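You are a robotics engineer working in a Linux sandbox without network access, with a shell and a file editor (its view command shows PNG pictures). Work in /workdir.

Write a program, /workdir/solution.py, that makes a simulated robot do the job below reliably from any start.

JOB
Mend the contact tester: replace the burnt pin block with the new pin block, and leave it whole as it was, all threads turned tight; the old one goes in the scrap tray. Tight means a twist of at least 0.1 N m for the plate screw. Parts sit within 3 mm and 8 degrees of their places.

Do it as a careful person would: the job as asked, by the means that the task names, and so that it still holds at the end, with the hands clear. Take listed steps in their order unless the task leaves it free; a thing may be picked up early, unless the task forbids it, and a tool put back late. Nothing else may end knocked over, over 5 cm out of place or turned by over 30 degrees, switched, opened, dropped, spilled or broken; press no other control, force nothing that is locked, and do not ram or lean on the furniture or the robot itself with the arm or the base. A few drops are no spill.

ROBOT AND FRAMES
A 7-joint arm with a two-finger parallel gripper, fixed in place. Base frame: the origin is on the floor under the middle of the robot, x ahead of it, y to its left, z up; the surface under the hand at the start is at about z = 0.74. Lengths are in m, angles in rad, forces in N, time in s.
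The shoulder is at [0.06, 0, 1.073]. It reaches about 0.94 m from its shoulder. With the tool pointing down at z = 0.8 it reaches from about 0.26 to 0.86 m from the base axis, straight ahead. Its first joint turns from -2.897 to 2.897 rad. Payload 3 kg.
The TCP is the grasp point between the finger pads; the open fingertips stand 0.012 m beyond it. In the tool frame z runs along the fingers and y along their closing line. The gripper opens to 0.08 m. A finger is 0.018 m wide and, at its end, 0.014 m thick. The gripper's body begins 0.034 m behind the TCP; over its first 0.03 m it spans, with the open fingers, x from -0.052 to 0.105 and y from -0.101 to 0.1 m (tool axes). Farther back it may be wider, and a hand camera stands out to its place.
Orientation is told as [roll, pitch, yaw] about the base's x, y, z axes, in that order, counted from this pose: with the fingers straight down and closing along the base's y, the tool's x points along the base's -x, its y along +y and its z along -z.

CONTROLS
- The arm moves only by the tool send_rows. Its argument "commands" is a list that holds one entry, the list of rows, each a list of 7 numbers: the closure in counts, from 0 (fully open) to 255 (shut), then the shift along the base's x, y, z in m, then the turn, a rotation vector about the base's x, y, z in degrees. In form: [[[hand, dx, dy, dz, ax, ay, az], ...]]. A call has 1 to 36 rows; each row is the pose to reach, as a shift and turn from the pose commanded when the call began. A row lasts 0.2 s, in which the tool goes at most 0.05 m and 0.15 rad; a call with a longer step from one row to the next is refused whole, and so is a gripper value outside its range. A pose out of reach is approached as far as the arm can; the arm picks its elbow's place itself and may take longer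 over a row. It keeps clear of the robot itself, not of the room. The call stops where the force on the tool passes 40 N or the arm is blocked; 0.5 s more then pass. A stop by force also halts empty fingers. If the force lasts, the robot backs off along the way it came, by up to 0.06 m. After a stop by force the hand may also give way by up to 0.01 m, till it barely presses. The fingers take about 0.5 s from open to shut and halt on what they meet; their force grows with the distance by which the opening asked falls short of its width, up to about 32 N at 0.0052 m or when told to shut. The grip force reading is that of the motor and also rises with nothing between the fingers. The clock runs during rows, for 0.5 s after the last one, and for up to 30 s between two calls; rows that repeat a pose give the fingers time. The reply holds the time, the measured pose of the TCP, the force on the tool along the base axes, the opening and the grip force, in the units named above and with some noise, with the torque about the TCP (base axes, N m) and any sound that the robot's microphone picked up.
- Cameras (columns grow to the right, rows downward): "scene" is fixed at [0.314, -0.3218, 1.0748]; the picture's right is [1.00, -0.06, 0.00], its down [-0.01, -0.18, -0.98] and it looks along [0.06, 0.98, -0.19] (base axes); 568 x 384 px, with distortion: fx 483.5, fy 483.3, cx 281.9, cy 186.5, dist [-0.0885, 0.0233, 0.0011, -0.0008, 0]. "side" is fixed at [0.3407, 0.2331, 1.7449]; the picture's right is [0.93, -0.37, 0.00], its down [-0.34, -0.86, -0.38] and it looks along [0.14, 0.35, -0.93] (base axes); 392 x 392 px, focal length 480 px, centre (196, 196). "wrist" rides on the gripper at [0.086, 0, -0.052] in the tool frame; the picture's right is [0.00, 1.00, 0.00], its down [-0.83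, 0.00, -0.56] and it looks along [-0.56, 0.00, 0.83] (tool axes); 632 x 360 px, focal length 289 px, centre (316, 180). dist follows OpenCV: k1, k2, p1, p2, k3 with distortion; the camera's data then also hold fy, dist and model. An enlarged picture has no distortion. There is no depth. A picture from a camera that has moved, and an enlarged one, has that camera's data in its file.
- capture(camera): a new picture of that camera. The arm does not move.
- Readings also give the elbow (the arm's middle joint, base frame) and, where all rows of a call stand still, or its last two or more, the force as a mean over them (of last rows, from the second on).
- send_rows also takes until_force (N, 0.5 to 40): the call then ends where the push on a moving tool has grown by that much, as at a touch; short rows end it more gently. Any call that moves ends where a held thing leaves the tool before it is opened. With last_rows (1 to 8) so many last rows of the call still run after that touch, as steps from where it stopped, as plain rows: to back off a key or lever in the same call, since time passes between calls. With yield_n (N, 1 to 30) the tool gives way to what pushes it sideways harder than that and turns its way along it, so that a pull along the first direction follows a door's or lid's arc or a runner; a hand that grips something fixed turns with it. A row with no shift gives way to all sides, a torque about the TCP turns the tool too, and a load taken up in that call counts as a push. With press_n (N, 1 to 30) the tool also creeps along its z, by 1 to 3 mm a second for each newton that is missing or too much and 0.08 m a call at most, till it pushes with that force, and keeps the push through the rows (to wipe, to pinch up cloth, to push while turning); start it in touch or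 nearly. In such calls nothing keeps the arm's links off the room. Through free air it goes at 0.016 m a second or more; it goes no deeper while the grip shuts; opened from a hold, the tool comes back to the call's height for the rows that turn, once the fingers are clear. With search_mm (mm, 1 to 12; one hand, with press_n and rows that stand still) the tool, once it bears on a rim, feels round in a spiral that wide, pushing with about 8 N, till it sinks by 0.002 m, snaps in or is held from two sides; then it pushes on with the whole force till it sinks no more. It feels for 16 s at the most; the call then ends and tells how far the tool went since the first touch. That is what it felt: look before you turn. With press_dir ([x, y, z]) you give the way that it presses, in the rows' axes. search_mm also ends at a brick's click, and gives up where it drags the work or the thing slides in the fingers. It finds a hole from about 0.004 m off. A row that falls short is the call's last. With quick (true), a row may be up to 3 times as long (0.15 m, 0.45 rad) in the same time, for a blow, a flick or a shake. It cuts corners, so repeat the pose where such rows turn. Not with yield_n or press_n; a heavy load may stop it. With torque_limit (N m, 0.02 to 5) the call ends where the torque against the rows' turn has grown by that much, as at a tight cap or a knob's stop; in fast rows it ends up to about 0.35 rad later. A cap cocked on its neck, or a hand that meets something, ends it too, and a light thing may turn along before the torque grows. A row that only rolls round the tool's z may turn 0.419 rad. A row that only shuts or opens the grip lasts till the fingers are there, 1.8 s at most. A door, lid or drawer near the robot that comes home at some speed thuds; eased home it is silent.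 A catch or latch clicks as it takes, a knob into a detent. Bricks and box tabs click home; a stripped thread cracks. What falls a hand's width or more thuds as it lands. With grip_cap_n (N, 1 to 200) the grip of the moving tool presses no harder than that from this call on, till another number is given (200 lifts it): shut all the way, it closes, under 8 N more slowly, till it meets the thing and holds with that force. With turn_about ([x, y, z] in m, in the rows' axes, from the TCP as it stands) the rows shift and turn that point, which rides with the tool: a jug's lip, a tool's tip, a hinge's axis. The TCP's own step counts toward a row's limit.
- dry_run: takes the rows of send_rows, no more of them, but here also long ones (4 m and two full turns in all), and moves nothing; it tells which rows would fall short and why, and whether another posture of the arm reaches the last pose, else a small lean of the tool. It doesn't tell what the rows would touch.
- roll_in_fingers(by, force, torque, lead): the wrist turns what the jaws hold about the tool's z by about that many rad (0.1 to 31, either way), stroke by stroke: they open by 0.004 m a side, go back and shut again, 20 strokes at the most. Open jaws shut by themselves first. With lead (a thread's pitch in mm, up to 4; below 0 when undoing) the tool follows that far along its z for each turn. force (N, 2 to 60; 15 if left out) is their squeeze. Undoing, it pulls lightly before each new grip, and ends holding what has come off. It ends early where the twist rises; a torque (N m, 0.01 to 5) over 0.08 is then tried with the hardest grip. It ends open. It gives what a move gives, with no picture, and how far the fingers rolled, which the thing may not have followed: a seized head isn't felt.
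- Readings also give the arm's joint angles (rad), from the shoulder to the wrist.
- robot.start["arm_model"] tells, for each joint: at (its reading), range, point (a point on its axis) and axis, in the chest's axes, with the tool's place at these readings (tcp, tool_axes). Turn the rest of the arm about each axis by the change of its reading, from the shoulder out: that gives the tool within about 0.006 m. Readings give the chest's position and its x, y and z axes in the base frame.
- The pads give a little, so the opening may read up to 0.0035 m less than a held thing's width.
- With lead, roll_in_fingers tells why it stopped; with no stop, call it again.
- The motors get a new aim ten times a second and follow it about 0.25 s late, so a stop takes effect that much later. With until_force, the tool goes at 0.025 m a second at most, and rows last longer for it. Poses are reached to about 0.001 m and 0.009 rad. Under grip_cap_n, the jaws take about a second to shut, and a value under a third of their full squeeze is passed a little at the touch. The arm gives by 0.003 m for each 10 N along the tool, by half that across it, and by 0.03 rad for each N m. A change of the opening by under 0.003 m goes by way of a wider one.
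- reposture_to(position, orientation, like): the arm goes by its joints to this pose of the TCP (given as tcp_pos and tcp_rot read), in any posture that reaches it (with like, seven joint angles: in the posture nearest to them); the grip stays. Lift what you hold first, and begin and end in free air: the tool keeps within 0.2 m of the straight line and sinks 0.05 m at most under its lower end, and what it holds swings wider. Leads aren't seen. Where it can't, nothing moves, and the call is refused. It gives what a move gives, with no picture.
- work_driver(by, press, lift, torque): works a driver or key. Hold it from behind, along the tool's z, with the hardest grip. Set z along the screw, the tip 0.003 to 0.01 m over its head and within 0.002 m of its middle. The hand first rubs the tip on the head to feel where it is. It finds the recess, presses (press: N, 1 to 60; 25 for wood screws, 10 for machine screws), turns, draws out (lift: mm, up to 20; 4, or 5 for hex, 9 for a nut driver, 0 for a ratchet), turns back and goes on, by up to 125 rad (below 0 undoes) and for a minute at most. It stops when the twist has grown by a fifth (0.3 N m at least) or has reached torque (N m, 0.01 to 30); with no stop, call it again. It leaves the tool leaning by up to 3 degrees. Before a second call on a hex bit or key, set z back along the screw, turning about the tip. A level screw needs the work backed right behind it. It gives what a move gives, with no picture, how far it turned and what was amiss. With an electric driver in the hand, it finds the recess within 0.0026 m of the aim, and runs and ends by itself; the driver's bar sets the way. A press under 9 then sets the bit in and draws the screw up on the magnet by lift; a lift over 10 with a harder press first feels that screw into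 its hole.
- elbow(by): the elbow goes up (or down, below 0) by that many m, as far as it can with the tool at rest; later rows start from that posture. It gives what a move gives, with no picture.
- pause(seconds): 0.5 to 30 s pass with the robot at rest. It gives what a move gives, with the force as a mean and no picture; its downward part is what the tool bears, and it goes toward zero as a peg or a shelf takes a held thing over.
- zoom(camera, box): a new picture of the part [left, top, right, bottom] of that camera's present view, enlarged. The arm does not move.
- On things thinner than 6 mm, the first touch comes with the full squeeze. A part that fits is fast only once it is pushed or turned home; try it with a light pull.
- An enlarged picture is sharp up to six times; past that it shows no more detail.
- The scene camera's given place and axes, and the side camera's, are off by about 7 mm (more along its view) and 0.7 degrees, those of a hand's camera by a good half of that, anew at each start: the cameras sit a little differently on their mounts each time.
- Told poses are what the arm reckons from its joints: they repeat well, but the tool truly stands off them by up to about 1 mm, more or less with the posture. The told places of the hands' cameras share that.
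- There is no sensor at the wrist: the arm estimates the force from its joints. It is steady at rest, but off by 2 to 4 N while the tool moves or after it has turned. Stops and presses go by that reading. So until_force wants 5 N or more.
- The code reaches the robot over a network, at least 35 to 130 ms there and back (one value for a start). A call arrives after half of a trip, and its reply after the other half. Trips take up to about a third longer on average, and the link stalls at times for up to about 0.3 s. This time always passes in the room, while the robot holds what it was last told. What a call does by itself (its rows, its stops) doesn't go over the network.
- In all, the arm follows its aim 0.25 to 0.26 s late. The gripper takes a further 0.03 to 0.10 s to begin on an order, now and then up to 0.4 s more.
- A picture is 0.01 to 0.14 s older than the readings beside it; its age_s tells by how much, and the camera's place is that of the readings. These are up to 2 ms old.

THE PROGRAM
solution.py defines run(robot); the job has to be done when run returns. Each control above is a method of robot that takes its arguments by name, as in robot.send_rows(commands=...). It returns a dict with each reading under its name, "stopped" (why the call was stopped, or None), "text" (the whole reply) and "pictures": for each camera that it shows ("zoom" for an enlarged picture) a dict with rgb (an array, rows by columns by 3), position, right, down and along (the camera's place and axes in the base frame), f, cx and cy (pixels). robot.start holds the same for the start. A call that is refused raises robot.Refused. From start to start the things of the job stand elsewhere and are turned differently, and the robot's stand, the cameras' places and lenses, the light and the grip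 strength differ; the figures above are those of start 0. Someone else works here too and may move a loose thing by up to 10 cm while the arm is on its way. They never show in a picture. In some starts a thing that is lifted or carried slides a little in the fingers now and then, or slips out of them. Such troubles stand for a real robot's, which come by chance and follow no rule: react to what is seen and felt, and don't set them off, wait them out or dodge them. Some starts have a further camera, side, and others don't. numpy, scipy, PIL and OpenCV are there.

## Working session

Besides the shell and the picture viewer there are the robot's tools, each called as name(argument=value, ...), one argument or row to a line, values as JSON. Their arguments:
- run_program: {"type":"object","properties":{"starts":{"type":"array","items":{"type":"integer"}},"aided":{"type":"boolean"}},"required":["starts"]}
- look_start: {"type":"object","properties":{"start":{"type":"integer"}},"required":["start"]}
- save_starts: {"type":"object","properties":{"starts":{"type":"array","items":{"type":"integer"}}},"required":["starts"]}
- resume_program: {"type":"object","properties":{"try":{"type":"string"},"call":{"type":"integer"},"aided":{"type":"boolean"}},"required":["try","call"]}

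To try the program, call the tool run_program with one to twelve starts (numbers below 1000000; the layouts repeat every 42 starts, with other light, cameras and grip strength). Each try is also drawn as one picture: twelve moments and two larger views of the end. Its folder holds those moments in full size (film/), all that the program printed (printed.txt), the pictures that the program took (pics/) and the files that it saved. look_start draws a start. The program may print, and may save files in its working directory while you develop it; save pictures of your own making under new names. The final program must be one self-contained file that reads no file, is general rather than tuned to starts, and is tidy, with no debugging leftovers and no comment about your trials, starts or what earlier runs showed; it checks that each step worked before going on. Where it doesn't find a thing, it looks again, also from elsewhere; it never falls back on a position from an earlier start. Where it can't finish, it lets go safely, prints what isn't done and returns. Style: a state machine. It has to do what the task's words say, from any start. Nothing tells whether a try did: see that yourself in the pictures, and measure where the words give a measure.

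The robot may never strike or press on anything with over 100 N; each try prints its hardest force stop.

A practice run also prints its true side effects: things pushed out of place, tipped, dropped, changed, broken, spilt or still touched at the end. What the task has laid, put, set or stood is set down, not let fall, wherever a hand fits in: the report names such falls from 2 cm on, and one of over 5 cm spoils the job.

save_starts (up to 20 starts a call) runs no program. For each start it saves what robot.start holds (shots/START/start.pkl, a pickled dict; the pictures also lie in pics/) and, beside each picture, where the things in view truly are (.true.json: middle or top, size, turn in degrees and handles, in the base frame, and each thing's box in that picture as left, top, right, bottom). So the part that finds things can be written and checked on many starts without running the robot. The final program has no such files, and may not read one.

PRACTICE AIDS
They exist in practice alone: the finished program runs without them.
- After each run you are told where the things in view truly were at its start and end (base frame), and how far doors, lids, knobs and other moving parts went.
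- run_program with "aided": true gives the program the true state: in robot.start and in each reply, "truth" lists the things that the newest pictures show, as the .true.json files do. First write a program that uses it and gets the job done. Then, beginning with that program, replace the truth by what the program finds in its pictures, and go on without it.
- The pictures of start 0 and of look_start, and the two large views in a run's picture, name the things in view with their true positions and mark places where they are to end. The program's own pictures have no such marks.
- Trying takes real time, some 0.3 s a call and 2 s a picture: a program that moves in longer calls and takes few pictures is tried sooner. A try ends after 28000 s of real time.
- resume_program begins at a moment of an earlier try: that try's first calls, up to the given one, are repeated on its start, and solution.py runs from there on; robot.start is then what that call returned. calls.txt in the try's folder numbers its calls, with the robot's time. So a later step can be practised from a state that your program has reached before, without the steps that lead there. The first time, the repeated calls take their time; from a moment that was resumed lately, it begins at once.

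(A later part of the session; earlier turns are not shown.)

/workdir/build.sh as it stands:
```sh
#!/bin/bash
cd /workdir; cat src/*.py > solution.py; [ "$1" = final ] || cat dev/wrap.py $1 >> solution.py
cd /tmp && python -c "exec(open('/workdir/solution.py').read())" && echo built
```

```bash
cd /workdir; cat src/65_lookout.py src/70_handler.py
```

```text
# ---------------------------------------------------------------- looking for things

NARROW = 2 * MM
# Places to look from, in the bench's frame: x, y, z, the yaw and the pitch, and the fingers' gap.
FRONT = (-0.2, 0, 0.43, 0, 10, WIDEST)
BACK = (-0.14, 0, 0.43, 0, 30, NARROW)
OVERVIEWS = (BACK, FRONT, (0, -0.1, 0.38, 90, 25, NARROW), (-0.16, 0.25, 0.38, 0, 22, NARROW),
             (-0.18, -0.25, 0.4, 0, 22, NARROW), (0, 0.12, 0.38, -75, 25, NARROW))


class Lookout:
    """Takes the camera to where it can see what is needed."""

    def __init__(self, scene, arm, eye, pilot):
        self.scene, self.arm, self.eye, self.pilot = scene, arm, eye, pilot

    def go(self, pose, gap):
        held = self.arm.held
        self.pilot.travel(self.pilot.vantage(pose, self.arm.opening if held else gap), None if held else gap)

    def overview(self, x, y, z, yaw, pitch, gap):
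        self.go(self.scene.bench @ camera_pose((x, y, z), yaw * DEG, pitch * DEG), gap)
        return self.eye.wide()

    def face(self, place, yaw, pitch, distance):
        """Points the camera at a place."""
        pose = camera_pose(place, yaw, pitch)
        sight = camera_pose(place, yaw, pitch - 4 * DEG) @ CAMERA
        self.go(shift(*-distance * sight[:3, 2]) @ pose, WIDEST)

    def confirm(self, thing, pose):
        """Takes a close look at where a thing should be. Tells whether it is there."""
        view = self.eye.close(thing.box(20 * MM, pose))
        found = self.scene.refind(view, thing, pose)
        if found.support > thing.sure:
            thing.pose = found.pose
        return found.support > thing.sure

    def views_round(self, place, span, distance):
        """Pictures of a place from three sides."""
        views = []
        for yaw in (-50 * DEG, 30 * DEG, 120 * DEG):
            self.face(place, yaw_of(self.scene.bench) + yaw, 32 * DEG, distance)
            views.append(self.eye.close(cube(place, span)))
        return views

    def measure(self, thing, pose):
        """Measures a loose part's pose in full, starting from a guess. Tells whether it is there."""
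        size = thing.shape.radius
        views = self.views_round(apply(pose, thing.core), size + 10 * MM, 0.15 + size)
        support, pose = self.scene.right_way_round(views, thing, pose)
        if support < thing.sure or not self.scene.is_possible(thing, pose):
            return False
        pose = raised(pose, max(0, TABLE - thing.lowest(pose)))
        thing.pose = pose @ turn(z=np.arctan2(-pose[2, 0], pose[2, 1])) if thing.period <= DEG else pose
        return True

    def survey(self, thing, pose):
        """Measures a standing thing from above, where all its sides show; the guess may be a quarter turn off."""
        self.face(apply(pose, thing.core), yaw_of(self.scene.bench), 15 * DEG, 0.25)
        view = self.eye.close(thing.box(25 * MM, pose))
        found = best_of(self.scene.refind(view, thing, pose @ turn(z=yaw), 15 * MM) for yaw in (0, np.pi / 2))
        thing.pose = found.pose if found.support > thing.sure else None
        return thing.pose is not None

    def hunt(self, thing, centre, span):
        found = Hunt(self.scene, self.views_round(centre, span, min(0.3, 0.14 + 2 * span)), thing).run(centre, span)
        return found.support > LIKELY and self.measure(thing, found.pose)

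    def spot(self, thing, view):
        for found in self.scene.find(view, thing)[:3]:
            if self.confirm(thing, found.pose) and (self.measure if thing.holds else self.survey)(thing, thing.pose):
                return True
            thing.pose = None
        return False

    def search(self, thing):
        """Looks for a thing round its last place or from here, then from one place after another."""
        thing.lose()
        if thing.holds and thing.last_place is not None:
            near = self.hunt(thing, np.array([*thing.last_place[:2], TABLE + 0.04]), 0.1 + thing.shape.radius / 2)
        else:
            near = self.spot(thing, self.eye.wide())
        if not (near or any(self.spot(thing, self.overview(*place)) for place in OVERVIEWS)):
            raise Setback(f"the {thing.name} is not to be seen")

    def know(self, *things):
        for thing in things:
            if thing is not None and thing.pose is None:
                self.search(thing)

    def look_over(self, thing):
        if thing.pose is None or not self.survey(thing, thing.pose):
            self.search(thing)

    def still_there(self, thing):
        """Locates a thing anew. Tells whether it was about where it was thought to be."""
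        before = thing.pose
        if before is None or not self.confirm(thing, before):
            self.search(thing)
        if before is None:
            return False
        turned = yaw_of(inv(before) @ thing.pose)
        alike = thing.pose @ turn(z=wrap(turned, thing.period) - turned)
        if norm(thing.box(0, alike) - thing.box(0, before)).max() > 8 * MM:
            return False
        thing.pose = alike
        return True

    def check_hold(self):
        """Measures how the held thing sits in the fingers."""
        arm, thing = self.arm, self.arm.held
        view = self.eye.close(thing.box(12 * MM))
        freedom, screens = slack(1, 0.2, 1, 0.2, 1.5, 0.2), self.scene.bodies(thing)
        near = fit([view], thing.shape, thing.pose, freedom, screens, arm.pose)
        pitches = spread(21 * DEG, np.clip(2 * MM / thing.shape.radius, DEG, 3 * DEG))
        offsets = grid(12 * MM, 12 * MM, MM)[:, [0, 2, 1]] @ arm.pose[:3, :3].T
        found = best_of([Fit(view.support(thing.shape, near, screens) + 0.06, near), self.scene.best_fit(
            view, thing, [arm.pose @ turn(y=pitch) @ arm.hold for pitch in pitches], offsets, MM, freedom, arm.pose)])
        if found.support > LIKELY:
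            arm.hold, thing.pose = inv(arm.pose) @ found.pose, found.pose

    def free_spots(self, thing):
        """Goals on bare table, near the thing's berth or else near where it is now."""
        scene = self.scene
        view = self.overview(*FRONT)
        taken = scene.clutter(view) | (norm(chroma(view.rgb) - view.tint) > 0.15)
        ground = grid(*(thing.shape.high[:2] + 25 * MM), 4 * MM)
        places = apply(scene.bench, grid(0.08, 0.3, 0.02) - [0.19, 0, 0])
        berth = apply(scene.bench, (*scene.berths[thing], 0)) if thing in scene.berths else place_of(thing.pose)

        def is_free(pose):
            pixels = view.project(apply(pose, ground))
            return (view.shows(pixels).all() and not taken[view.index(pixels)].any()
                    and norm((place_of(pose) - SHOULDER)[:2]) > 0.3 and scene.gaps(thing, pose).min() > 0.045)

        nearest = sorted(places, key=lambda place: norm(place - berth))
        spots = list(islice(filter(is_free, (flat(x, y, TABLE, yaw_of(scene.base.pose)) for x, y, _ in nearest)), 4))
        if not spots:
            raise Setback(f"there is no free place for the {thing.name}")
        yaws = np.arange(0, 2 * np.pi, np.pi / 4 if thing.shape.radius < 0.05 else np.pi)
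        rests = sorted(thing.rests + thing.leans, key=tilt_of)
        goals = [(0.05 * rank + 3 * tilt_of(rest), spot @ turn(z=yaw) @ rest)
                 for rest, (rank, spot), yaw in product(rests, enumerate(spots), yaws)]
        # What stays lying is best set upright later if its top points to the left.
        return [(cost + 1 - goal[:3, 2] @ scene.bench[:3, 1], goal) for cost, goal in goals]

    def find_screw(self, side):
        """Looks for a fallen screw on either half of the tester, its own first, and then on the table."""
        screw = self.scene.screw
        for x in (side * 0.05, -side * 0.05):
            if self.hunt(screw, apply(self.scene.base.pose, (x, 0, NEST_Z * MM)), 0.055) and abs(screw.pose[2, 2]) < 0.5:
                return
        screw.pose = screw.last_place = None
        self.search(screw)

    def screw_head(self, side, pitch, offsets, freedom):
        """Looks at a pitch for a screw's head. Gives its offset from its seat, or None."""
        seat = self.scene.screw_seat(side)
        for yaw in (0, 30 * DEG):
            self.face(place_of(seat), yaw_of(self.scene.bench) + yaw, pitch, 0.16)
            offset = self.scene.screw_offset(self.eye.close(cube(place_of(seat), 20 * MM)), side, offsets, freedom)
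            if offset is not None:
                return offset
        return None

    def screw_lift(self, side):
        """How far a screw's head stands above the nest plate."""
        offset = self.screw_head(side, 60 * DEG, np.outer(np.arange(-1, 11, 0.25), [0, 0, MM]), slack(0.25, 0.25, 1))
        if offset is None:
            raise Setback("a plate screw is not to be seen")
        return offset[2]

    def screw_stray(self, side):
        """How far aside a loose screw's head stands; infinite if the screw is gone."""
        offsets = grid(9 * MM, 9 * MM, 0.5 * MM) + [0, 0, SCREW_TRAVEL * MM]
        offset = self.screw_head(side, 15 * DEG, offsets, slack(1, 1))
        return np.inf if offset is None else norm(offset[:2])


# ---------------------------------------------------------------- picking and placing

class Handler:
    """Takes things up and sets them down. Goals are (cost, pose) pairs; the cheapest is preferred."""

    SHORT = 9 * MM  # how far short of a flat place a thing that is held askew may touch down

    def __init__(self, scene, arm, pilot, lookout):
        self.scene, self.arm, self.pilot, self.lookout = scene, arm, pilot, lookout
        self.width = None

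    def take(self, thing, goals, rough=False):
        self.seize(thing, goals, rough)
        self.lift(HOVER, level=tilt_of(thing.pose) < 25 * DEG)

    def seize(self, thing, goals, rough=False):
        """Takes hold of a thing in a way that suits one of the goals."""
        for _ in range(4):
            grasp = self.pilot.choose_grasp(thing, goals, rough)
            self.pilot.travel(raised(thing.pose @ grasp.approach, HOVER), grasp.opening)
            if self.lookout.still_there(thing):
                self.close_on(thing, grasp, grasp.opening)
                return
        raise Setback(f"the {thing.name} does not stay in one place")

    def close_on(self, thing, grasp, opening):
        arm, target = self.arm, thing.pose @ grasp.approach
        self.pilot.travel(raised(target, HOVER), opening)
        if not arm.feel(target) and arm.miss(target) > 2.5 * MM:
            raise Setback(f"the fingers met something on their way to the {thing.name}")
        arm.grip(grasp.width - 7 * MM)
        if not -4 * MM < arm.opening - grasp.width < (5 if grasp.manner.askew else 2) * MM:
            arm.grip(opening)
            raise Setback(f"the fingers did not close on the {thing.name}")
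        error = inv(arm.pose) @ target
        arm.held, self.width = thing, grasp.width
        arm.hold = shift(error[0, 3], 0, error[2, 3]) @ turn(y=rotvec(error)[1]) @ inv(grasp.hold)
        arm.reckon(arm.pose)

    def lift(self, height, level=False):
        """Lifts the hand; on the way it can set the held thing level."""
        arm, top = self.arm, raised(self.arm.aim, height)
        if level:
            even = flat(*place_of(top @ arm.hold), yaw_of(arm.held.pose)) @ inv(arm.hold)
            top = even if in_reach(even) else top
        force, loose = 14 if arm.held else 22, between(arm.aim, top, [min(1, 3 * MM / height)])[0]
        if not (arm.feel(loose, force) and arm.feel(top, force, creep=0)):
            raise Setback("something holds the hand down")

    def bring(self, site, goals):
        """Carries the held thing to over one of the goals, which are given in the site's frame."""
        arm = self.arm
        # Fingertips that have slid down past its foot have to let go of it a little higher.
        goals = goals + [(cost + 3, raised(goal, 2 * MM)) for cost, goal in goals]
        for _ in range(4):
            frame = np.eye(4) if site is None else site.pose
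            _, index, opening = self.pilot.choose_goal(arm.held, inv(arm.hold), self.width,
                                                       [(cost, frame @ goal) for cost, goal in goals])
            if index is None:
                raise Awkward(arm.held)
            self.pilot.travel(raised(frame @ goals[index][1] @ inv(arm.hold), HOVER))
            if site in (None, self.scene.base):
                return frame @ goals[index][1], opening
            if self.lookout.still_there(site):
                return site.pose @ goals[index][1], opening
        raise Setback(f"the {site.name} does not stay in one place")

    def lower(self, goal, depth):
        """Lowers the held thing to a goal; over the last depth it slides onto or into something."""
        arm = self.arm
        for x, y in [(0, 0), (1.2, 0), (-1.2, 0), (0, 1.2), (0, -1.2)]:
            self.lookout.check_hold()
            hand = goal @ inv(arm.hold)
            hand = shift(*apply(turn(z=hand_yaw(hand)), [x * MM, y * MM, 0])) @ hand
            above = raised(hand, depth + 4 * MM if depth else self.SHORT)
            self.pilot.travel(raised(hand, max(arm.pose[2, 3], above[2, 3]) - hand[2, 3]))
            if arm.feel(above, creep=0):
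                arm.settle(above)
                if self.sink(hand, depth):
                    return
            self.lift(max(above[2, 3] - arm.pose[2, 3], 0) + 6 * MM)
        raise Setback(f"the {arm.held.name} does not go down to its place")

    def sink(self, hand, depth):
        """Goes down to a pose, past any snags in small circles. Tells whether it got there."""
        arm, end = self.arm, raised(hand, -1.5 * MM)
        arm.feel(end, 8, creep=depth + 8 * MM)
        left, before = arm.pose[2, 3] - hand[2, 3], np.inf
        while 1.8 * MM < left < min(before - MM, depth + MM):
            turns = enumerate(np.arange(left, 0, -0.4 * MM))
            arm.send([shift(*apply(turn(z=row * 60 * DEG), (MM, 0, height))) @ hand for row, height in turns],
                     until_force=15)
            arm.feel(end, 8, creep=depth + 8 * MM)
            left, before = arm.pose[2, 3] - hand[2, 3], left
        return left < (1.8 * MM if depth else self.SHORT)

    def rock(self, thing, poses):
        """Takes a thing through some poses close by, and sets it down in the last one."""
        self.seize(thing, [(0.0, poses[-1])])
        for pose in poses[:-1]:
            self.arm.feel(pose @ inv(self.arm.hold), 12, creep=10 * MM)
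        self.sink(poses[-1] @ inv(self.arm.hold), 5 * MM)
        self.let_go(self.width + 14 * MM)

    def let_go(self, opening):
        self.arm.held = None
        self.arm.grip(opening)
        self.lift(HOVER)

    def put(self, thing, site, goals, depth):
        """Moves a thing to one of the goals, which it gives back."""
        self.lookout.know(site, thing)
        if self.arm.held is not thing:
            self.take(thing, [(cost, goal if site is None else site.pose @ goal) for cost, goal in goals],
                      rough=site is None)
        goal, opening = self.bring(site, goals)
        self.lower(goal, depth)
        self.let_go(opening)
        return goal

    def move(self, thing, site, goals, depth=0.0):
        """Moves a thing to one of the goals. Tells whether it is then seen to lie there."""
        thing.pose = goal = self.put(thing, site, goals, depth)
        return self.lookout.still_there(thing) and (not depth or norm(place_of(thing.pose) - place_of(goal)) < 2.5 * MM)

    def park(self, thing):
        """Moves a thing to a free place on the table. Tells whether it is then seen to lie there."""
        self.lookout.know(thing)
        return self.move(thing, None, self.lookout.free_spots(thing))

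    def unload(self):
        """Sets the held thing, if there is one, down on whatever is under it."""
        arm = self.arm
        if arm.held:
            arm.feel(raised(arm.pose, TABLE - arm.held.lowest(arm.held.pose)), 8, creep=0.1)
            self.let_go(self.width + 8 * MM)
```

```bash
cd /workdir; cat src/80_driver.py
```

```text
# ---------------------------------------------------------------- the electric driver

class Screwdriver:
    """Works the electric driver, which runs while it is pressed down.

    A bar through its nose sets the way it turns: with the red end pushed in it undoes, with the
    green end pushed in it drives in. The green end points along the driver's x.
    """

    TOUCH, RUN = 5, 12
    TIGHT, STALLS = 0.2, 2
    START_TIME, FINISH_TIME = 0.7, 3.0
    RECESS, SEATED = 2.6 * MM, 2.5 * MM
    DEPTH = (RACK_TOP - RACK_FLOOR) * MM

    def __init__(self, scene, arm, eye, pilot, lookout, handler):
        self.scene, self.arm, self.eye = scene, arm, eye
        self.pilot, self.lookout, self.handler = pilot, lookout, handler
        self.thing = scene.driver
        self.bar_out = self.first_yaw = None

    def upright(self, yaw):
        return flat(*apply(self.scene.rack.pose, (0, 0, RACK_FLOOR * MM)), yaw)

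    def outward(self):
        """The yaw, square to the rack, at which the red end faces the robot."""
        rack = self.scene.rack.pose
        return bearing_of(place_of(rack)) + wrap(yaw_of(rack) - bearing_of(place_of(rack)), np.pi / 2)

    def locate(self):
        """Measures how the driver stands in its rack, and which end of its bar stands out."""
        scene, thing, views = self.scene, self.thing, []
        for yaw in (30 * DEG, -30 * DEG):
            self.lookout.face(apply(thing.pose, (0, 0, 0.125)), self.outward() + yaw, 58 * DEG, 0.25)
            views.append(self.eye.wide())
        rack = best_of(scene.refind(view, scene.rack, scene.rack.pose) for view in views)
        if rack.support < SURE:
            raise Setback("the driver rack is not where it was")
        scene.rack.pose = fit(views, RACK, rack.pose, ON_TABLE, scene.bodies(scene.rack))
        pivot = shift(*apply(scene.rack.pose, (0, 0, 0.04)))
        freedom = slack(1.5, 1.5, 0.3, 2, 2, 4)
        poses = [pivot @ turn(*lean) @ inv(pivot) @ self.upright(yaw_of(thing.pose))
                 for lean in grid(5 * DEG, 5 * DEG, DEG)]
        for yaws in ([0], spread(45 * DEG, 5 * DEG)):
            found = scene.best_fit(views[-1], thing, [pose @ turn(z=yaw) for pose, yaw in product(poses, yaws)],
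                                   np.zeros((1, 3)), 3 * MM, freedom, pivot)
            if found.support > SURE + 0.15:
                break
        if found.support < SURE:
            thing.lose()
            raise Setback("the electric driver is not in its rack")
        thing.pose = fit(views, DRIVER, found.pose, freedom, scene.bodies(thing), pivot, (12, 8, 5, 3, 2))
        self.read_bar(views)
        if self.first_yaw is None:
            self.first_yaw = yaw_of(thing.pose)

    def read_bar(self, views):
        thing = self.thing
        quarters = round(wrap(self.outward() - yaw_of(thing.pose)) / (np.pi / 2))
        away = thing.pose @ turn(z=quarters * np.pi / 2)
        self.bar_out = None
        if abs(wrap(yaw_of(away) - self.outward())) > 15 * DEG:
            return
        inner, outer = (np.median([chroma(view.rgb[view.index(view.project(apply(away, (-x * MM, y * MM, BAR_Z * MM))))])
                                   for view, y in product(views, (-1, 0, 1))], axis=0)[0] - self.eye.tint[0]
                        for x in (BAR_IN - 1, BAR_OUT - 1))
        if not -0.35 < inner < 0.6:
            near, far = ("red", "green") if inner > 0 else ("green", "red")
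            thing.pose = away if near == "red" else away @ turn(z=np.pi)
            self.bar_out = near if outer / inner > 0.65 else far
        elif quarters % 2 == 0:
            thing.pose = away @ turn(z=np.pi / 2)

    def in_rack(self, yaw):
        """Goals in the rack; the nearer to the yaw, the cheaper."""
        return [(8 * abs(short), self.upright(yaw + short)) for short in sorted(spread(np.pi, 7.5 * DEG), key=abs)]

    def grip(self, goals):
        grasp = self.pilot.choose_grasp(self.thing, goals)
        self.handler.close_on(self.thing, grasp, grasp.opening + 10 * MM)

    def choose(self, goals):
        index = self.pilot.choose_goal(self.thing, inv(self.arm.hold), self.handler.width, goals)[1]
        if index is None:
            raise Setback("the hand cannot bring the electric driver to its place")
        return goals[index][1]

    def set_down(self, yaw):
        """With the shaft in the rack, turns the driver toward a yaw as far as it can and lets go."""
        arm, goal = self.arm, self.choose(self.in_rack(yaw))
        for pose in (self.upright(yaw_of(self.thing.pose)), goal):
            if not arm.feel(raised(pose, 6 * MM) @ inv(arm.hold), 12, creep=0):
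                raise Setback("the electric driver catches in its rack")
        arm.feel(raised(goal, 0.5 * MM) @ inv(arm.hold), 8, creep=7 * MM)
        arm.send([raised(arm.pose, MM)] * 2)
        self.handler.let_go(WIDEST)

    def turn_to(self, yaw):
        """Turns the driver in its rack, in as many strokes as the arm's reach calls for."""
        self.put_back(yaw)
        for _ in range(8):
            self.locate()
            if abs(wrap(yaw_of(self.thing.pose) - yaw)) < 9 * DEG:
                return
            self.grip(self.in_rack(yaw))
            self.set_down(yaw)
        raise Setback("the electric driver does not stay turned in its rack")

    def push_in(self, colour):
        """Pushes one end of the bar in with the shut fingers."""
        for reach in (31, 29, 29, None):
            self.turn_to(self.outward() + (colour == "green") * np.pi)
            if self.bar_out not in (colour, None):
                return
            if reach is None:
                raise Setback(f"the {colour} end of the driver's bar does not go in")
            yaw = yaw_of(self.thing.pose) + (colour == "green") * np.pi
            frame = self.upright(yaw)
            _, y, z = apply(inv(frame) @ self.thing.pose, (0, 0, (BAR_Z - 1) * MM))
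            away, near, home = (frame @ hand_pose((-x * MM, y, z), 0, 55 * DEG) for x in (75, 56, reach))
            self.pilot.travel(away, 0.0)
            self.arm.settle(near)
            self.arm.feel(home, 8, creep=12 * MM)
            self.arm.follow([away], 0.05)

    def over_screw(self, side):
        """Goals with the tip on the head of a tight screw."""
        head = apply(self.scene.base.pose, (side * POST_X * MM, 0, (SCREW_Z + SCREW_HEAD) * MM))
        return [(0.0, flat(*head, yaw)) for yaw in self.outward() + spread(np.pi, 15 * DEG)]

    def take(self, colour):
        """Takes the driver out of its rack, with that end of its bar pushed in."""
        if self.arm.held is not self.thing:
            self.push_in(colour)
            self.grip([(0.0, raised(self.thing.pose, 0.02))])
        if self.in_hole():
            start = raised(self.upright(yaw_of(self.thing.pose)), 6 * MM)
            if not self.arm.feel(start @ inv(self.arm.hold), 12):
                raise Setback("the electric driver catches in its rack")
            self.handler.lift(self.DEPTH + 8 * MM)

    def in_hole(self):
        tip = apply(inv(self.scene.rack.pose), place_of(self.thing.pose))
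        return norm(tip[:2]) < 10 * MM and tip[2] < (RACK_TOP - 10) * MM and tilt_of(self.thing.pose) < 12 * DEG

    def put_back(self, yaw):
        """Stands the driver in its rack, wherever it is now."""
        arm, thing = self.arm, self.thing
        self.lookout.know(thing)
        if not self.in_hole():
            goals = [(0.0, raised(goal, 0.02)) for _, goal in self.in_rack(yaw)]
            if arm.held is not thing:
                self.handler.take(thing, goals)
            goal = self.choose(goals)
            self.pilot.travel(raised(goal, HOVER) @ inv(arm.hold))
            self.handler.lower(raised(goal, self.DEPTH - 0.035), 0.015)
        if arm.held is thing:
            self.set_down(yaw)

    def engage(self, side, lift, attempt):
        """Sets the bit on a screw; later attempts try round the first. Gives the tight head's top."""
        arm = self.arm
        x, y = [(0, 0), (0, 0), (1.5, 0), (-1.5, 0), (0, 1.5), (0, -1.5)][attempt % 6]
        goal = self.choose(self.over_screw(side)) @ shift(x * MM, y * MM)
        self.pilot.travel(raised(goal, 0.025) @ inv(arm.hold))
        self.lookout.check_hold()
        arm.settle(raised(goal, (SCREW_TRAVEL + 4) * MM) @ inv(arm.hold))
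        arm.feel(raised(goal, lift + MM) @ inv(arm.hold), 8, creep=10 * MM)
        arm.press(self.TOUCH, 6)
        return goal

    def tip_height(self, goal):
        """How far the screw's head stands up, if the bit is in its recess."""
        return self.thing.pose[2, 3] - goal[2, 3] + self.RECESS

    def ease_off(self):
        self.arm.send([raised(self.arm.aim, 4 * MM)] * 2)

    def undo(self, side, lift, attempt):
        arm, goal = self.arm, self.engage(side, lift, attempt)
        heights = [self.tip_height(goal)]
        while len(heights) < 12 and (len(heights) < 3 or abs(heights[-1] - heights[-2]) > 0.15 * MM):
            arm.press(self.RUN, 5)
            heights.append(self.tip_height(goal))
        self.ease_off()
        self.handler.lift(5 * MM)
        arm.follow([drawn_in(raised(arm.pose, MM), 12 * MM)], 0.02)
        self.handler.lift(15 * MM)
        if heights[-1] < (SCREW_TRAVEL - 2) * MM:
            raise Setback("the screw did not come up")

    def drive(self, start):
        """Runs the driver for 4 s, turning along a little to feel the twist. Tells whether it ran freely."""
        aim, tip = self.arm.aim, place_of(self.thing.pose)
        start, yaw = raised(start, aim[2, 3] - start[2, 3]), yaw_of(aim @ inv(start))
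        return self.arm.send([swung(start, tip, yaw - 0.1 * DEG * row) for row in range(1, 21)],
                             press_n=self.RUN, press_dir=[0, 0, -1], torque_limit=self.TIGHT)

    def tighten(self, side, lift, attempt):
        """Drives a screw down, and on for a while, till the twist of a tight screw stalls the driver."""
        arm, goal = self.arm, self.engage(side, lift, attempt)
        start, height, stalls, finishing = arm.aim, self.tip_height(goal), 0, 0.0
        for _ in range(14):
            before, began = height, arm.clock
            stalled, height = not self.drive(start), self.tip_height(goal)
            if before < self.SEATED:
                stalls += stalled
                finishing += arm.clock - began - self.START_TIME
            tight = stalls >= self.STALLS and finishing > self.FINISH_TIME
            if tight or not stalled and height > max(self.SEATED, before - MM):
                break
        self.ease_off()
        self.handler.lift(25 * MM)
        if not tight:
            raise Setback("the screw did not come tight" if height < self.SEATED else "the screw did not go down")


class Rake:
    """Uses the held driver's tip to push a part that the fingers cannot get at."""

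    def __init__(self, scene, arm, pilot, handler):
        self.scene, self.arm, self.pilot, self.handler = scene, arm, pilot, handler

    def ways_out(self, part, frame):
        """Shifts along a frame's axes after which the part could be taken, the short ones first."""
        for way in sorted(grid(0.08, 0.08, 0.01), key=lambda way: np.abs(way).sum())[1:]:
            pose = shift(*frame[:3, :3] @ way) @ part.pose
            if self.scene.gaps(part, pose).min() > 6 * MM and self.pilot.can_take(part, pose, rough=True):
                yield way

    def strokes(self, part):
        """Pushes toward open ground, each as the tip's start and the part's travel."""
        middle, size = part.middle(), max(part.shape.radius, 20 * MM)
        level = next(axis for axis in part.pose[:3, :3].T if abs(axis[2]) < 0.6)
        frame = flat(*middle[:2], part.lowest(part.pose) + 4 * MM, np.arctan2(level[1], level[0]))
        half = np.abs(apply(inv(frame), part.box(0))).max(0)
        holes = [apply(part.pose, (*hole, part.core[2])) for hole in sorted(part.shape.holes, key=norm)
                 if abs(part.pose[2, 2]) > 0.6]
        for way in self.ways_out(part, frame):
            for leg in sorted(np.diag(np.clip(way, -size, size))[way != 0], key=norm, reverse=True):
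                travel = frame[:3, :3] @ leg
                if all(self.scene.gaps(part, shift(*travel * share) @ part.pose).min() > 0 for share in (0.3, 0.6, 1)):
                    for start in [apply(frame, -unit(leg) * (half + 7 * MM)), *holes]:
                        yield start, travel

    def hand_for(self, part, tip, travel):
        """A hand pose from which the tip can make a stroke, if there is one."""
        for lean, yaw in product(np.arange(0, 35, 10) * DEG, spread(np.pi, 30 * DEG)):
            hand = flat(*tip, bearing_of(tip)) @ turn(y=-lean) @ turn(z=yaw) @ inv(self.arm.hold)
            poses = [raised(shift(*travel * share) @ hand, height) for share, height in product((0, 0.5, 1), (0, HOVER))]
            if all(in_reach(pose, 10 * MM) and self.pilot.leeway(pose, self.arm.opening, part) > MM for pose in poses):
                return hand
        return None

    def push(self, part):
        arm = self.arm
        for tip, travel in self.strokes(part):
            stroke = travel + 4 * MM * unit(travel)
            hand = self.hand_for(part, tip, stroke)
            if hand is not None:
                self.pilot.travel(raised(hand, HOVER))
                arm.feel(hand, 8, creep=25 * MM)
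                part.pose = shift(*travel) @ part.pose
                arm.feel(shift(*stroke) @ arm.aim, 10, creep=20 * MM)
                self.handler.lift(HOVER)
                return
        raise Setback(f"there is no way to get at the {part.name}")
```

```bash
cd /workdir; cat src/90_job.py; cat dev/wrap.py
```

```text
# ---------------------------------------------------------------- the job

class State(Enum):
    """The job's states in their order, then the detours. Each is run by Job's method of that name."""

    FIND_TESTER = "find the tester"
    MAP_TABLE = "find the tools and the tray"
    CALIBRATE = "measure the tester closely"
    FIND_NEW_BLOCK = "find the new pin block"
    UNDO_SCREWS = "undo the plate screws"
    STOW_DRIVER = "stand the driver in its rack"
    CHECK_LOOSE = "see that the screws are loose"
    SET_TO_DRIVE = "set the driver to drive in"
    TAKE_APART = "take off the nest plate, the spacers and the keeper plate"
    SCRAP_BURNT_BLOCK = "put the burnt pin block in the scrap tray"
    PUT_TOGETHER = "fit the new pin block, the keeper plate, the spacers and the nest plate"
    CHECK_SCREWS = "see that the screws stand in their threads"
    TIGHTEN_SCREWS = "tighten the plate screws"
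    RETURN_DRIVER = "put the driver back as it stood"
    INSPECT = "inspect the work"
    DONE = "done"
    RAKE_PART = "push a part out into the open"
    STOW_RAKE = "put the driver away and look at the pushed part"
    TURN_PART = "set a part down the right way"
    FETCH_SCREW = "put a fallen screw back into the nest plate"
    RIGHT_SCREWS = "let leaning screws hang straight again"


STAGES = list(State)[:list(State).index(State.DONE)]


class Job:
    """The state machine. A state gives the next one; after a setback it is entered again."""

    TRIES, MOST_STEPS = 6, 70
    SIDES = (1, -1)

    def __init__(self, robot):
        self.robot = robot
        self.scene = scene = Scene()
        self.arm = arm = Arm(robot)
        self.eye = Eye(robot, arm)
        self.pilot = Pilot(scene, arm)
        self.lookout = Lookout(scene, arm, self.eye, self.pilot)
        self.handler = Handler(scene, arm, self.pilot, self.lookout)
        self.driver = Screwdriver(scene, arm, self.eye, self.pilot, self.lookout, self.handler)
        self.rake = Rake(scene, arm, self.pilot, self.handler)
        self.views = []
        self.stage, self.awkward, self.setbacks = State.FIND_TESTER, None, 0
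        self.lifts = dict.fromkeys(self.SIDES, 0.0)
        self.to_undo, self.to_tighten, self.amiss = list(self.SIDES), list(self.SIDES), []
        self.to_remove = [scene.nest, *scene.spacers, scene.keeper]
        self.to_fit = [scene.fresh, scene.keeper, *scene.spacers, scene.nest]

    def run(self):
        state = self.stage
        for _ in range(self.MOST_STEPS):
            state = self.step(state)
            if state is State.DONE:
                print("The contact tester is mended.")
                return
            if self.setbacks == self.TRIES:
                break
        self.give_up()

    def step(self, state):
        if state in STAGES:
            self.stage = state
        try:
            if self.setbacks:
                self.back_off()
            state, self.setbacks = getattr(self, state.name.lower())(), 0
        except (Setback, self.robot.Refused) as trouble:
            print(f"Trying to {state.value}: {trouble}.")
            self.setbacks += 1
            if isinstance(trouble, Awkward) and trouble.thing is not self.scene.driver:
                self.awkward = trouble.thing
                handy = state in STAGES and self.pilot.can_take(self.awkward, self.awkward.pose, rough=True)
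                return State.TURN_PART if handy else State.RAKE_PART
        return state

    def back_off(self):
        if self.pilot.leeway(self.arm.pose, self.arm.opening) < 3 * MM:
            self.arm.feel(raised(self.arm.pose, HOVER), 12, creep=0)

    def put_away(self):
        if self.arm.held is self.scene.driver:
            self.driver.put_back(self.driver.first_yaw)
        elif self.arm.held:
            self.handler.park(self.arm.held)

    def give_up(self):
        """Lets go as safely as it can, and tells what is left undone."""
        for way in (self.back_off, self.put_away, self.handler.unload):
            with suppress(Setback, self.robot.Refused):
                way()
        print("Not done:", "; ".join(state.value for state in STAGES[STAGES.index(self.stage):]) + ".")

    def measure_lifts(self):
        self.lifts = {side: self.lookout.screw_lift(side) for side in self.SIDES}

    def is_scrapped(self):
        x, y, z = np.abs(apply(inv(self.scene.tray.pose), self.scene.burnt.middle())) / MM
        return x < 35 and y < 28 and z < 24

    def align(self, view, reaches, sideways=0):
        """Fits the tester and the camera's mount to all the pictures so far.

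        The mount may give sideways only once there are pictures from different sides.
        """
        self.views.append(view)
        self.scene.set_tester(fit(self.views, WHOLE_TESTER, self.scene.base.pose, slack(20, 20, 3, 0, 0, 5),
                                  reaches=reaches, mount=slack(sideways, 5, 5, 0.6, 0.6, 0.6)))
        self.eye.mount = inv(view.told) @ view.pose

    def start_afresh(self):
        self.lookout.overview(*FRONT)
        self.eye.mount = np.eye(4)
        for thing in self.scene.things:
            thing.pose = None
        return State.FIND_TESTER

    # The states

    def find_tester(self):
        tester = Thing("tester", WHOLE_TESTER, "blue", core=(0, 0, SCREW_Z))
        blue = self.eye.coloured_places(tester.colour, TABLE + tester.core[2])
        bearing = bearing_of(np.median([*blue[norm(blue - SHOULDER) < REACH], place_of(self.arm.pose)], axis=0))
        place = apply(flat(*SHOULDER, bearing), (0.45 - 0.02 * self.setbacks, 0, 0.11))
        for yaw, pitch in [(0, 28), (35, 40), (-35, 40), (75, 45), (-75, 45)]:
            self.lookout.go(camera_pose(place, bearing + yaw * DEG, pitch * DEG), WIDEST)
            view = self.eye.wide()
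            found = best_of(self.scene.find(view, tester, slack(10, 10, 8, 0, 0, 6)))
            if found.support > SURE:
                self.scene.set_tester(found.pose)
                self.views = [view]
                return State.MAP_TABLE
        raise Setback("the tester is not to be seen")

    def map_table(self):
        scene = self.scene
        front = self.lookout.overview(*FRONT)
        self.align(front, (12, 8, 5, 3, 2))
        bare = front.project(apply(scene.bench, grid(0.1, 0.3, 0.02) - [0.2, 0, 0]))
        self.eye.tint = chroma(np.median(front.rgb[front.index(bare)], axis=0))
        for place in OVERVIEWS:
            view = self.lookout.overview(*place)
            self.align(view, (12, 8, 5, 3, 2))
            if scene.rack.pose is None:
                scene.rack.pose = best_of(scene.find(view, Thing("rack", FULL_RACK, "red", core=(0, 0, 172)))).pose
            if scene.rack.pose is not None:
                scene.driver.pose = self.driver.upright(self.driver.outward())
                for thing in (scene.tray, scene.leaflet, scene.stand):
                    if thing.pose is None:
                        thing.pose = best_of(scene.find(view, thing)).pose
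                if scene.leaflet.pose is not None:
                    break
        if scene.rack.pose is None:
            raise Setback("the electric driver is not to be seen")
        return State.CALIBRATE

    def calibrate(self):
        scene = self.scene
        if self.setbacks:
            return self.start_afresh()
        for yaw, pitch, distance in [(-50, 34, 0.18), (0, 59, 0.19), (0, 34, 0.16), (90, 15, 0.18), (125, 34, 0.19)]:
            middle = apply(scene.base.pose, (0, 0, POST_TOP * MM))
            self.lookout.face(middle, yaw_of(scene.bench) + yaw * DEG, pitch * DEG, distance)
            self.align(self.eye.close(scene.nest.box(10 * MM)), (24, 16, 10, 6, 3, 2), sideways=5)
        supports = [view.support(WHOLE_TESTER, scene.base.pose, ()) for view in self.views[1:]]
        if np.median(supports) < SURE or min(supports) < LIKELY:
            raise Setback("the pictures of the tester do not agree")
        return State.FIND_NEW_BLOCK

    def find_new_block(self):
        scene = self.scene
        self.lookout.look_over(scene.tray)
        view = self.lookout.overview(*BACK)
        for thing in (scene.rack, scene.leaflet, scene.stand):
            found = NO_FIT if thing.pose is None else scene.refind(view, thing, thing.pose)
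            if found.support > LIKELY:
                thing.pose = found.pose
        scene.driver.pose = self.driver.upright(self.driver.outward())
        self.lookout.search(scene.fresh)
        return State.UNDO_SCREWS

    def undo_screws(self):
        side = self.to_undo[0]
        self.driver.take("red")
        self.driver.undo(side, self.lifts[side], self.setbacks)
        self.to_undo.pop(0)
        return State.UNDO_SCREWS if self.to_undo else State.STOW_DRIVER

    def stow_driver(self):
        self.driver.put_back(self.driver.outward() + np.pi)
        return State.CHECK_LOOSE

    def check_loose(self):
        self.measure_lifts()
        self.to_undo = [side for side in self.SIDES if self.lifts[side] < (SCREW_TRAVEL - 1.2) * MM]
        return State.UNDO_SCREWS if self.to_undo else State.SET_TO_DRIVE

    def set_to_drive(self):
        self.driver.push_in("green")
        return State.TAKE_APART

    def take_apart(self):
        part = self.to_remove[0]
        if not self.handler.park(part):
            raise Setback(f"the {part.name} is not where it was set down")
        self.to_remove.pop(0)
        return State.TAKE_APART if self.to_remove else State.SCRAP_BURNT_BLOCK

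    def scrap_burnt_block(self):
        burnt, tray = self.scene.burnt, self.scene.tray
        goals = [(3 * tilt_of(rest), flat(0, 0, TRAY_FLOOR * MM, yaw * DEG) @ rest)
                 for rest, yaw in product(burnt.rests, range(0, 360, 30))]
        try:
            self.handler.move(burnt, tray, goals)
        except Awkward:
            if not self.is_scrapped():
                raise
        if not self.is_scrapped():
            raise Setback("the burnt pin block is not in the tray")
        return State.PUT_TOGETHER if self.to_fit else State.INSPECT

    def put_together(self):
        scene, part = self.scene, self.to_fit[0]
        seat = scene.seats[part]
        ways_up = [seat, part.reversals(seat)[0]] if part in scene.spacers else [seat]
        goals = [(0.0, way @ turn(z=yaw)) for way in ways_up
                 for yaw in np.arange(0, 359 * DEG, max(part.period, 45 * DEG))]
        depth = 6 * MM if part is scene.fresh else (POST_TOP + 6 * (part is scene.nest)) * MM - seat[2, 3]
        if not self.handler.move(part, scene.base, goals, depth):
            raise Setback(f"the {part.name} does not sit in its place")
        self.to_fit.pop(0)
        return State.PUT_TOGETHER if self.to_fit else State.CHECK_SCREWS

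    def check_screws(self):
        strays = {side: self.lookout.screw_stray(side) for side in self.SIDES}
        self.amiss = [side for side in self.SIDES if strays[side] == np.inf]
        if self.amiss:
            return State.FETCH_SCREW
        self.amiss = [side for side in self.SIDES if strays[side] > 2.2 * MM]
        if not self.amiss:
            self.measure_lifts()
            self.amiss = [side for side in self.SIDES if self.lifts[side] > (SCREW_TRAVEL + 2.8) * MM]
        return State.RIGHT_SCREWS if self.amiss else State.TIGHTEN_SCREWS

    def tighten_screws(self):
        side = self.to_tighten[0]
        self.driver.take("green")
        self.driver.tighten(side, self.lifts[side], self.setbacks)
        self.to_tighten.pop(0)
        return State.TIGHTEN_SCREWS if self.to_tighten else State.RETURN_DRIVER

    def return_driver(self):
        self.driver.turn_to(self.driver.first_yaw)
        return State.INSPECT

    def inspect(self):
        scene = self.scene
        self.measure_lifts()
        self.to_tighten = [side for side in self.SIDES if self.lifts[side] > 1.2 * MM]
        if self.to_tighten:
            return State.TIGHTEN_SCREWS
        self.lookout.look_over(scene.tray)
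        self.lookout.still_there(scene.burnt)
        if not self.is_scrapped():
            return State.SCRAP_BURNT_BLOCK
        self.lookout.overview(*FRONT)
        return State.DONE

    def rake_part(self):
        self.driver.take("green")
        self.rake.push(self.awkward)
        return State.STOW_RAKE

    def stow_rake(self):
        self.driver.put_back(self.driver.outward() + np.pi)
        if not self.lookout.measure(self.awkward, self.awkward.pose):
            self.awkward.lose()
        return self.stage

    def turn_part(self):
        self.handler.park(self.awkward)
        return self.stage

    def fetch_screw(self):
        scene, screw = self.scene, self.scene.screw
        seat = shift(self.amiss[0] * POST_X * MM, 0, (SCREW_Z + SCREW_TRAVEL - SHANK) * MM)
        if screw.pose is None:
            self.lookout.find_screw(self.amiss[0])
        goals = [(0.1 * height, raised(seat, height * MM) @ turn(z=yaw))
                 for height, yaw in product((3.5, 6, 8.5), spread(np.pi, 15 * DEG))]
        self.handler.put(screw, scene.base, goals, 12 * MM)
        screw.lose()
        return self.stage

    def right_screws(self):
        """Lifts the nest plate only as far as a screw that its thread already holds allows."""
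        nest = self.scene.nest
        seat = self.scene.base.pose @ self.scene.seats[nest]
        right, left = (13 * MM if side in self.amiss else 5 * MM for side in self.SIDES)
        tipped = raised(seat, (left + right) / 2) @ turn(y=(left - right) / (2 * POST_X * MM))
        if self.setbacks:
            self.to_fit = [nest]
            return State.PUT_TOGETHER
        self.handler.rock(nest, [raised(seat, 4.5 * MM), tipped, raised(seat, 4.5 * MM), seat])
        return self.stage


def run(robot):
    Job(robot).run()


# ======== dev wrapper
import time, pickle, traceback, os
np.set_printoptions(precision=1, suppress=True, linewidth=250)
_L = open('log.txt', 'w'); _J = [None]; _N = [0]; _T = [0]; _C = [0]; _TR = [None]
def _log(*a): print('%6.1f' % _T[0], *a, file=_L, flush=True)
def _rel(p):
    b = _J[0].scene.base.pose if _J[0] else None
    return p if b is None else inv(b) @ p
def _p(p):
    if p is None: return 'None'
    q = _rel(p); y = yaw_of(q); return '%s y%.1f l%s' % (place_of(q) / MM, y / DEG, rotvec(q @ turn(z=-y))[:2] / DEG)
def _wrap(cls, name):
    def deco(f):
        old = getattr(cls, name); setattr(cls, name, lambda s, *a, **k: f(old, s, *a, **k))
    return deco
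@_wrap(Arm, 'read')
def _(old, s, r):
    old(s, r); _T[0] = r['time_s']
    _log('   ', _p(s.pose @ DOWN), 'F', s.force, 'T%.2f o%.1f' % (s.twist, s.opening / MM), r.get('heard') or '', (s.stopped or '')[:150])
@_wrap(Arm, 'send')
def _(old, s, poses, **k):
    _log('  >', _p(poses[-1] @ DOWN), len(poses), k or '', 'gap%.0f' % (s.gap / MM))
    if _T[0] > LIMIT: raise SystemError('too long')
    return old(s, poses, **k)
class _R:
    def __init__(s, r): s.r = r
    def __getattr__(s, n): return getattr(s.r, n)
    def capture(s, **k): r = s.r.capture(**k); _TR[0] = r.get('truth'); return r
    def zoom(s, **k): r = s.r.zoom(**k); _TR[0] = r.get('truth'); return r
@_wrap(Eye, 'develop')
def _(old, s, pic):
    v = old(s, pic); _N[0] += 1; v.n = _N[0]; sc = _J[0].scene
    pickle.dump(dict(picture=pic, mount=s.mount, tint=s.tint, opening=s.arm.opening, truth=_TR[0], hold=s.arm.hold, held=s.arm.held and s.arm.held.name,
                     poses={t.name: t.pose for t in sc.things}), open('v%03d.pkl' % v.n, 'wb'))
    _log('PIC', v.n, 'f%.0f' % v.focal, 'bias', (place_of(s.arm.pose) - place_of(s.arm.told)) / MM); return v
@_wrap(Scene, 'best_fit')
def _(old, s, v, th, *a, **k):
    f = old(s, v, th, *a, **k); _log('FIT', v.n, th.name, '%.2f' % f.support, _p(f.pose)); return f
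@_wrap(Lookout, 'check_hold')
def _(old, s, *a):
    h = s.arm.hold; r = old(s, *a); d = s.arm.hold @ inv(h)
    _log('HOLD', s.arm.held.name, place_of(d) / MM, rotvec(d) / DEG, 'origin', (place_of(s.arm.hold) - place_of(h)) / MM); return r
def _trace(cls, name, show=lambda s, r: r):
    @_wrap(cls, name)
    def _(old, s, *a, **k):
        t = time.process_time(); r = old(s, *a, **k); _log(name.upper(), show(s, r), 'cpu%.1f' % (time.process_time() - t)); return r
_trace(Lookout, 'screw_head', lambda s, r: r is not None and s.scene.base.pose[:3, :3].T @ r / MM)
_trace(Screwdriver, 'locate', lambda s, r: (_p(s.thing.pose), s.bar_out, _p(s.scene.rack.pose)))
_trace(Screwdriver, 'tip_height', lambda s, r: ('%.2f' % (r / MM), _p(s.thing.pose), s.arm.twist))
_trace(Pilot, 'choose_grasp', lambda s, r: (place_of(r.hold) / MM, yaw_of(r.hold @ DOWN) // DEG, tilt_of(r.hold @ DOWN) // DEG, 'w%.0f p%.0f a%.0f k%.0f' % (r.width / MM, r.manner.play / MM, r.manner.aside / MM, r.manner.askew / DEG)))
_trace(Handler, 'lower', lambda s, r: (s.arm.held.name, _p(s.arm.held.pose)))
for _s in set(State) - {State.DONE}: _trace(Job, _s.name.lower(), lambda s, r: '=> STATE ' + r.name)
_si = Setback.__init__
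def _init(s, *a): _log('SETBACK', *a); _si(s, *a)
Setback.__init__ = _init
LIMIT = 2500
def run(robot):
    t = time.time(); _J[0] = j = Job(_R(robot))
    try: j.run()
    except Exception: print(traceback.format_exc()[-900:])
    print('sim %.0f real %.0f cpu %.0f pics %d' % (_T[0], time.time() - t, time.process_time(), _N[0]))
_trace(Hunt, 'run', lambda s, r: ('HUNT %.2f' % r.support, _p(r.pose)))
_trace(Scene, 'right_way_round', lambda s, r: ('%.2f' % r.support, _p(r.pose)))
```

```bash
cd /workdir; cp -r src /tmp/src_034; ./build.sh
```

```text
built
```

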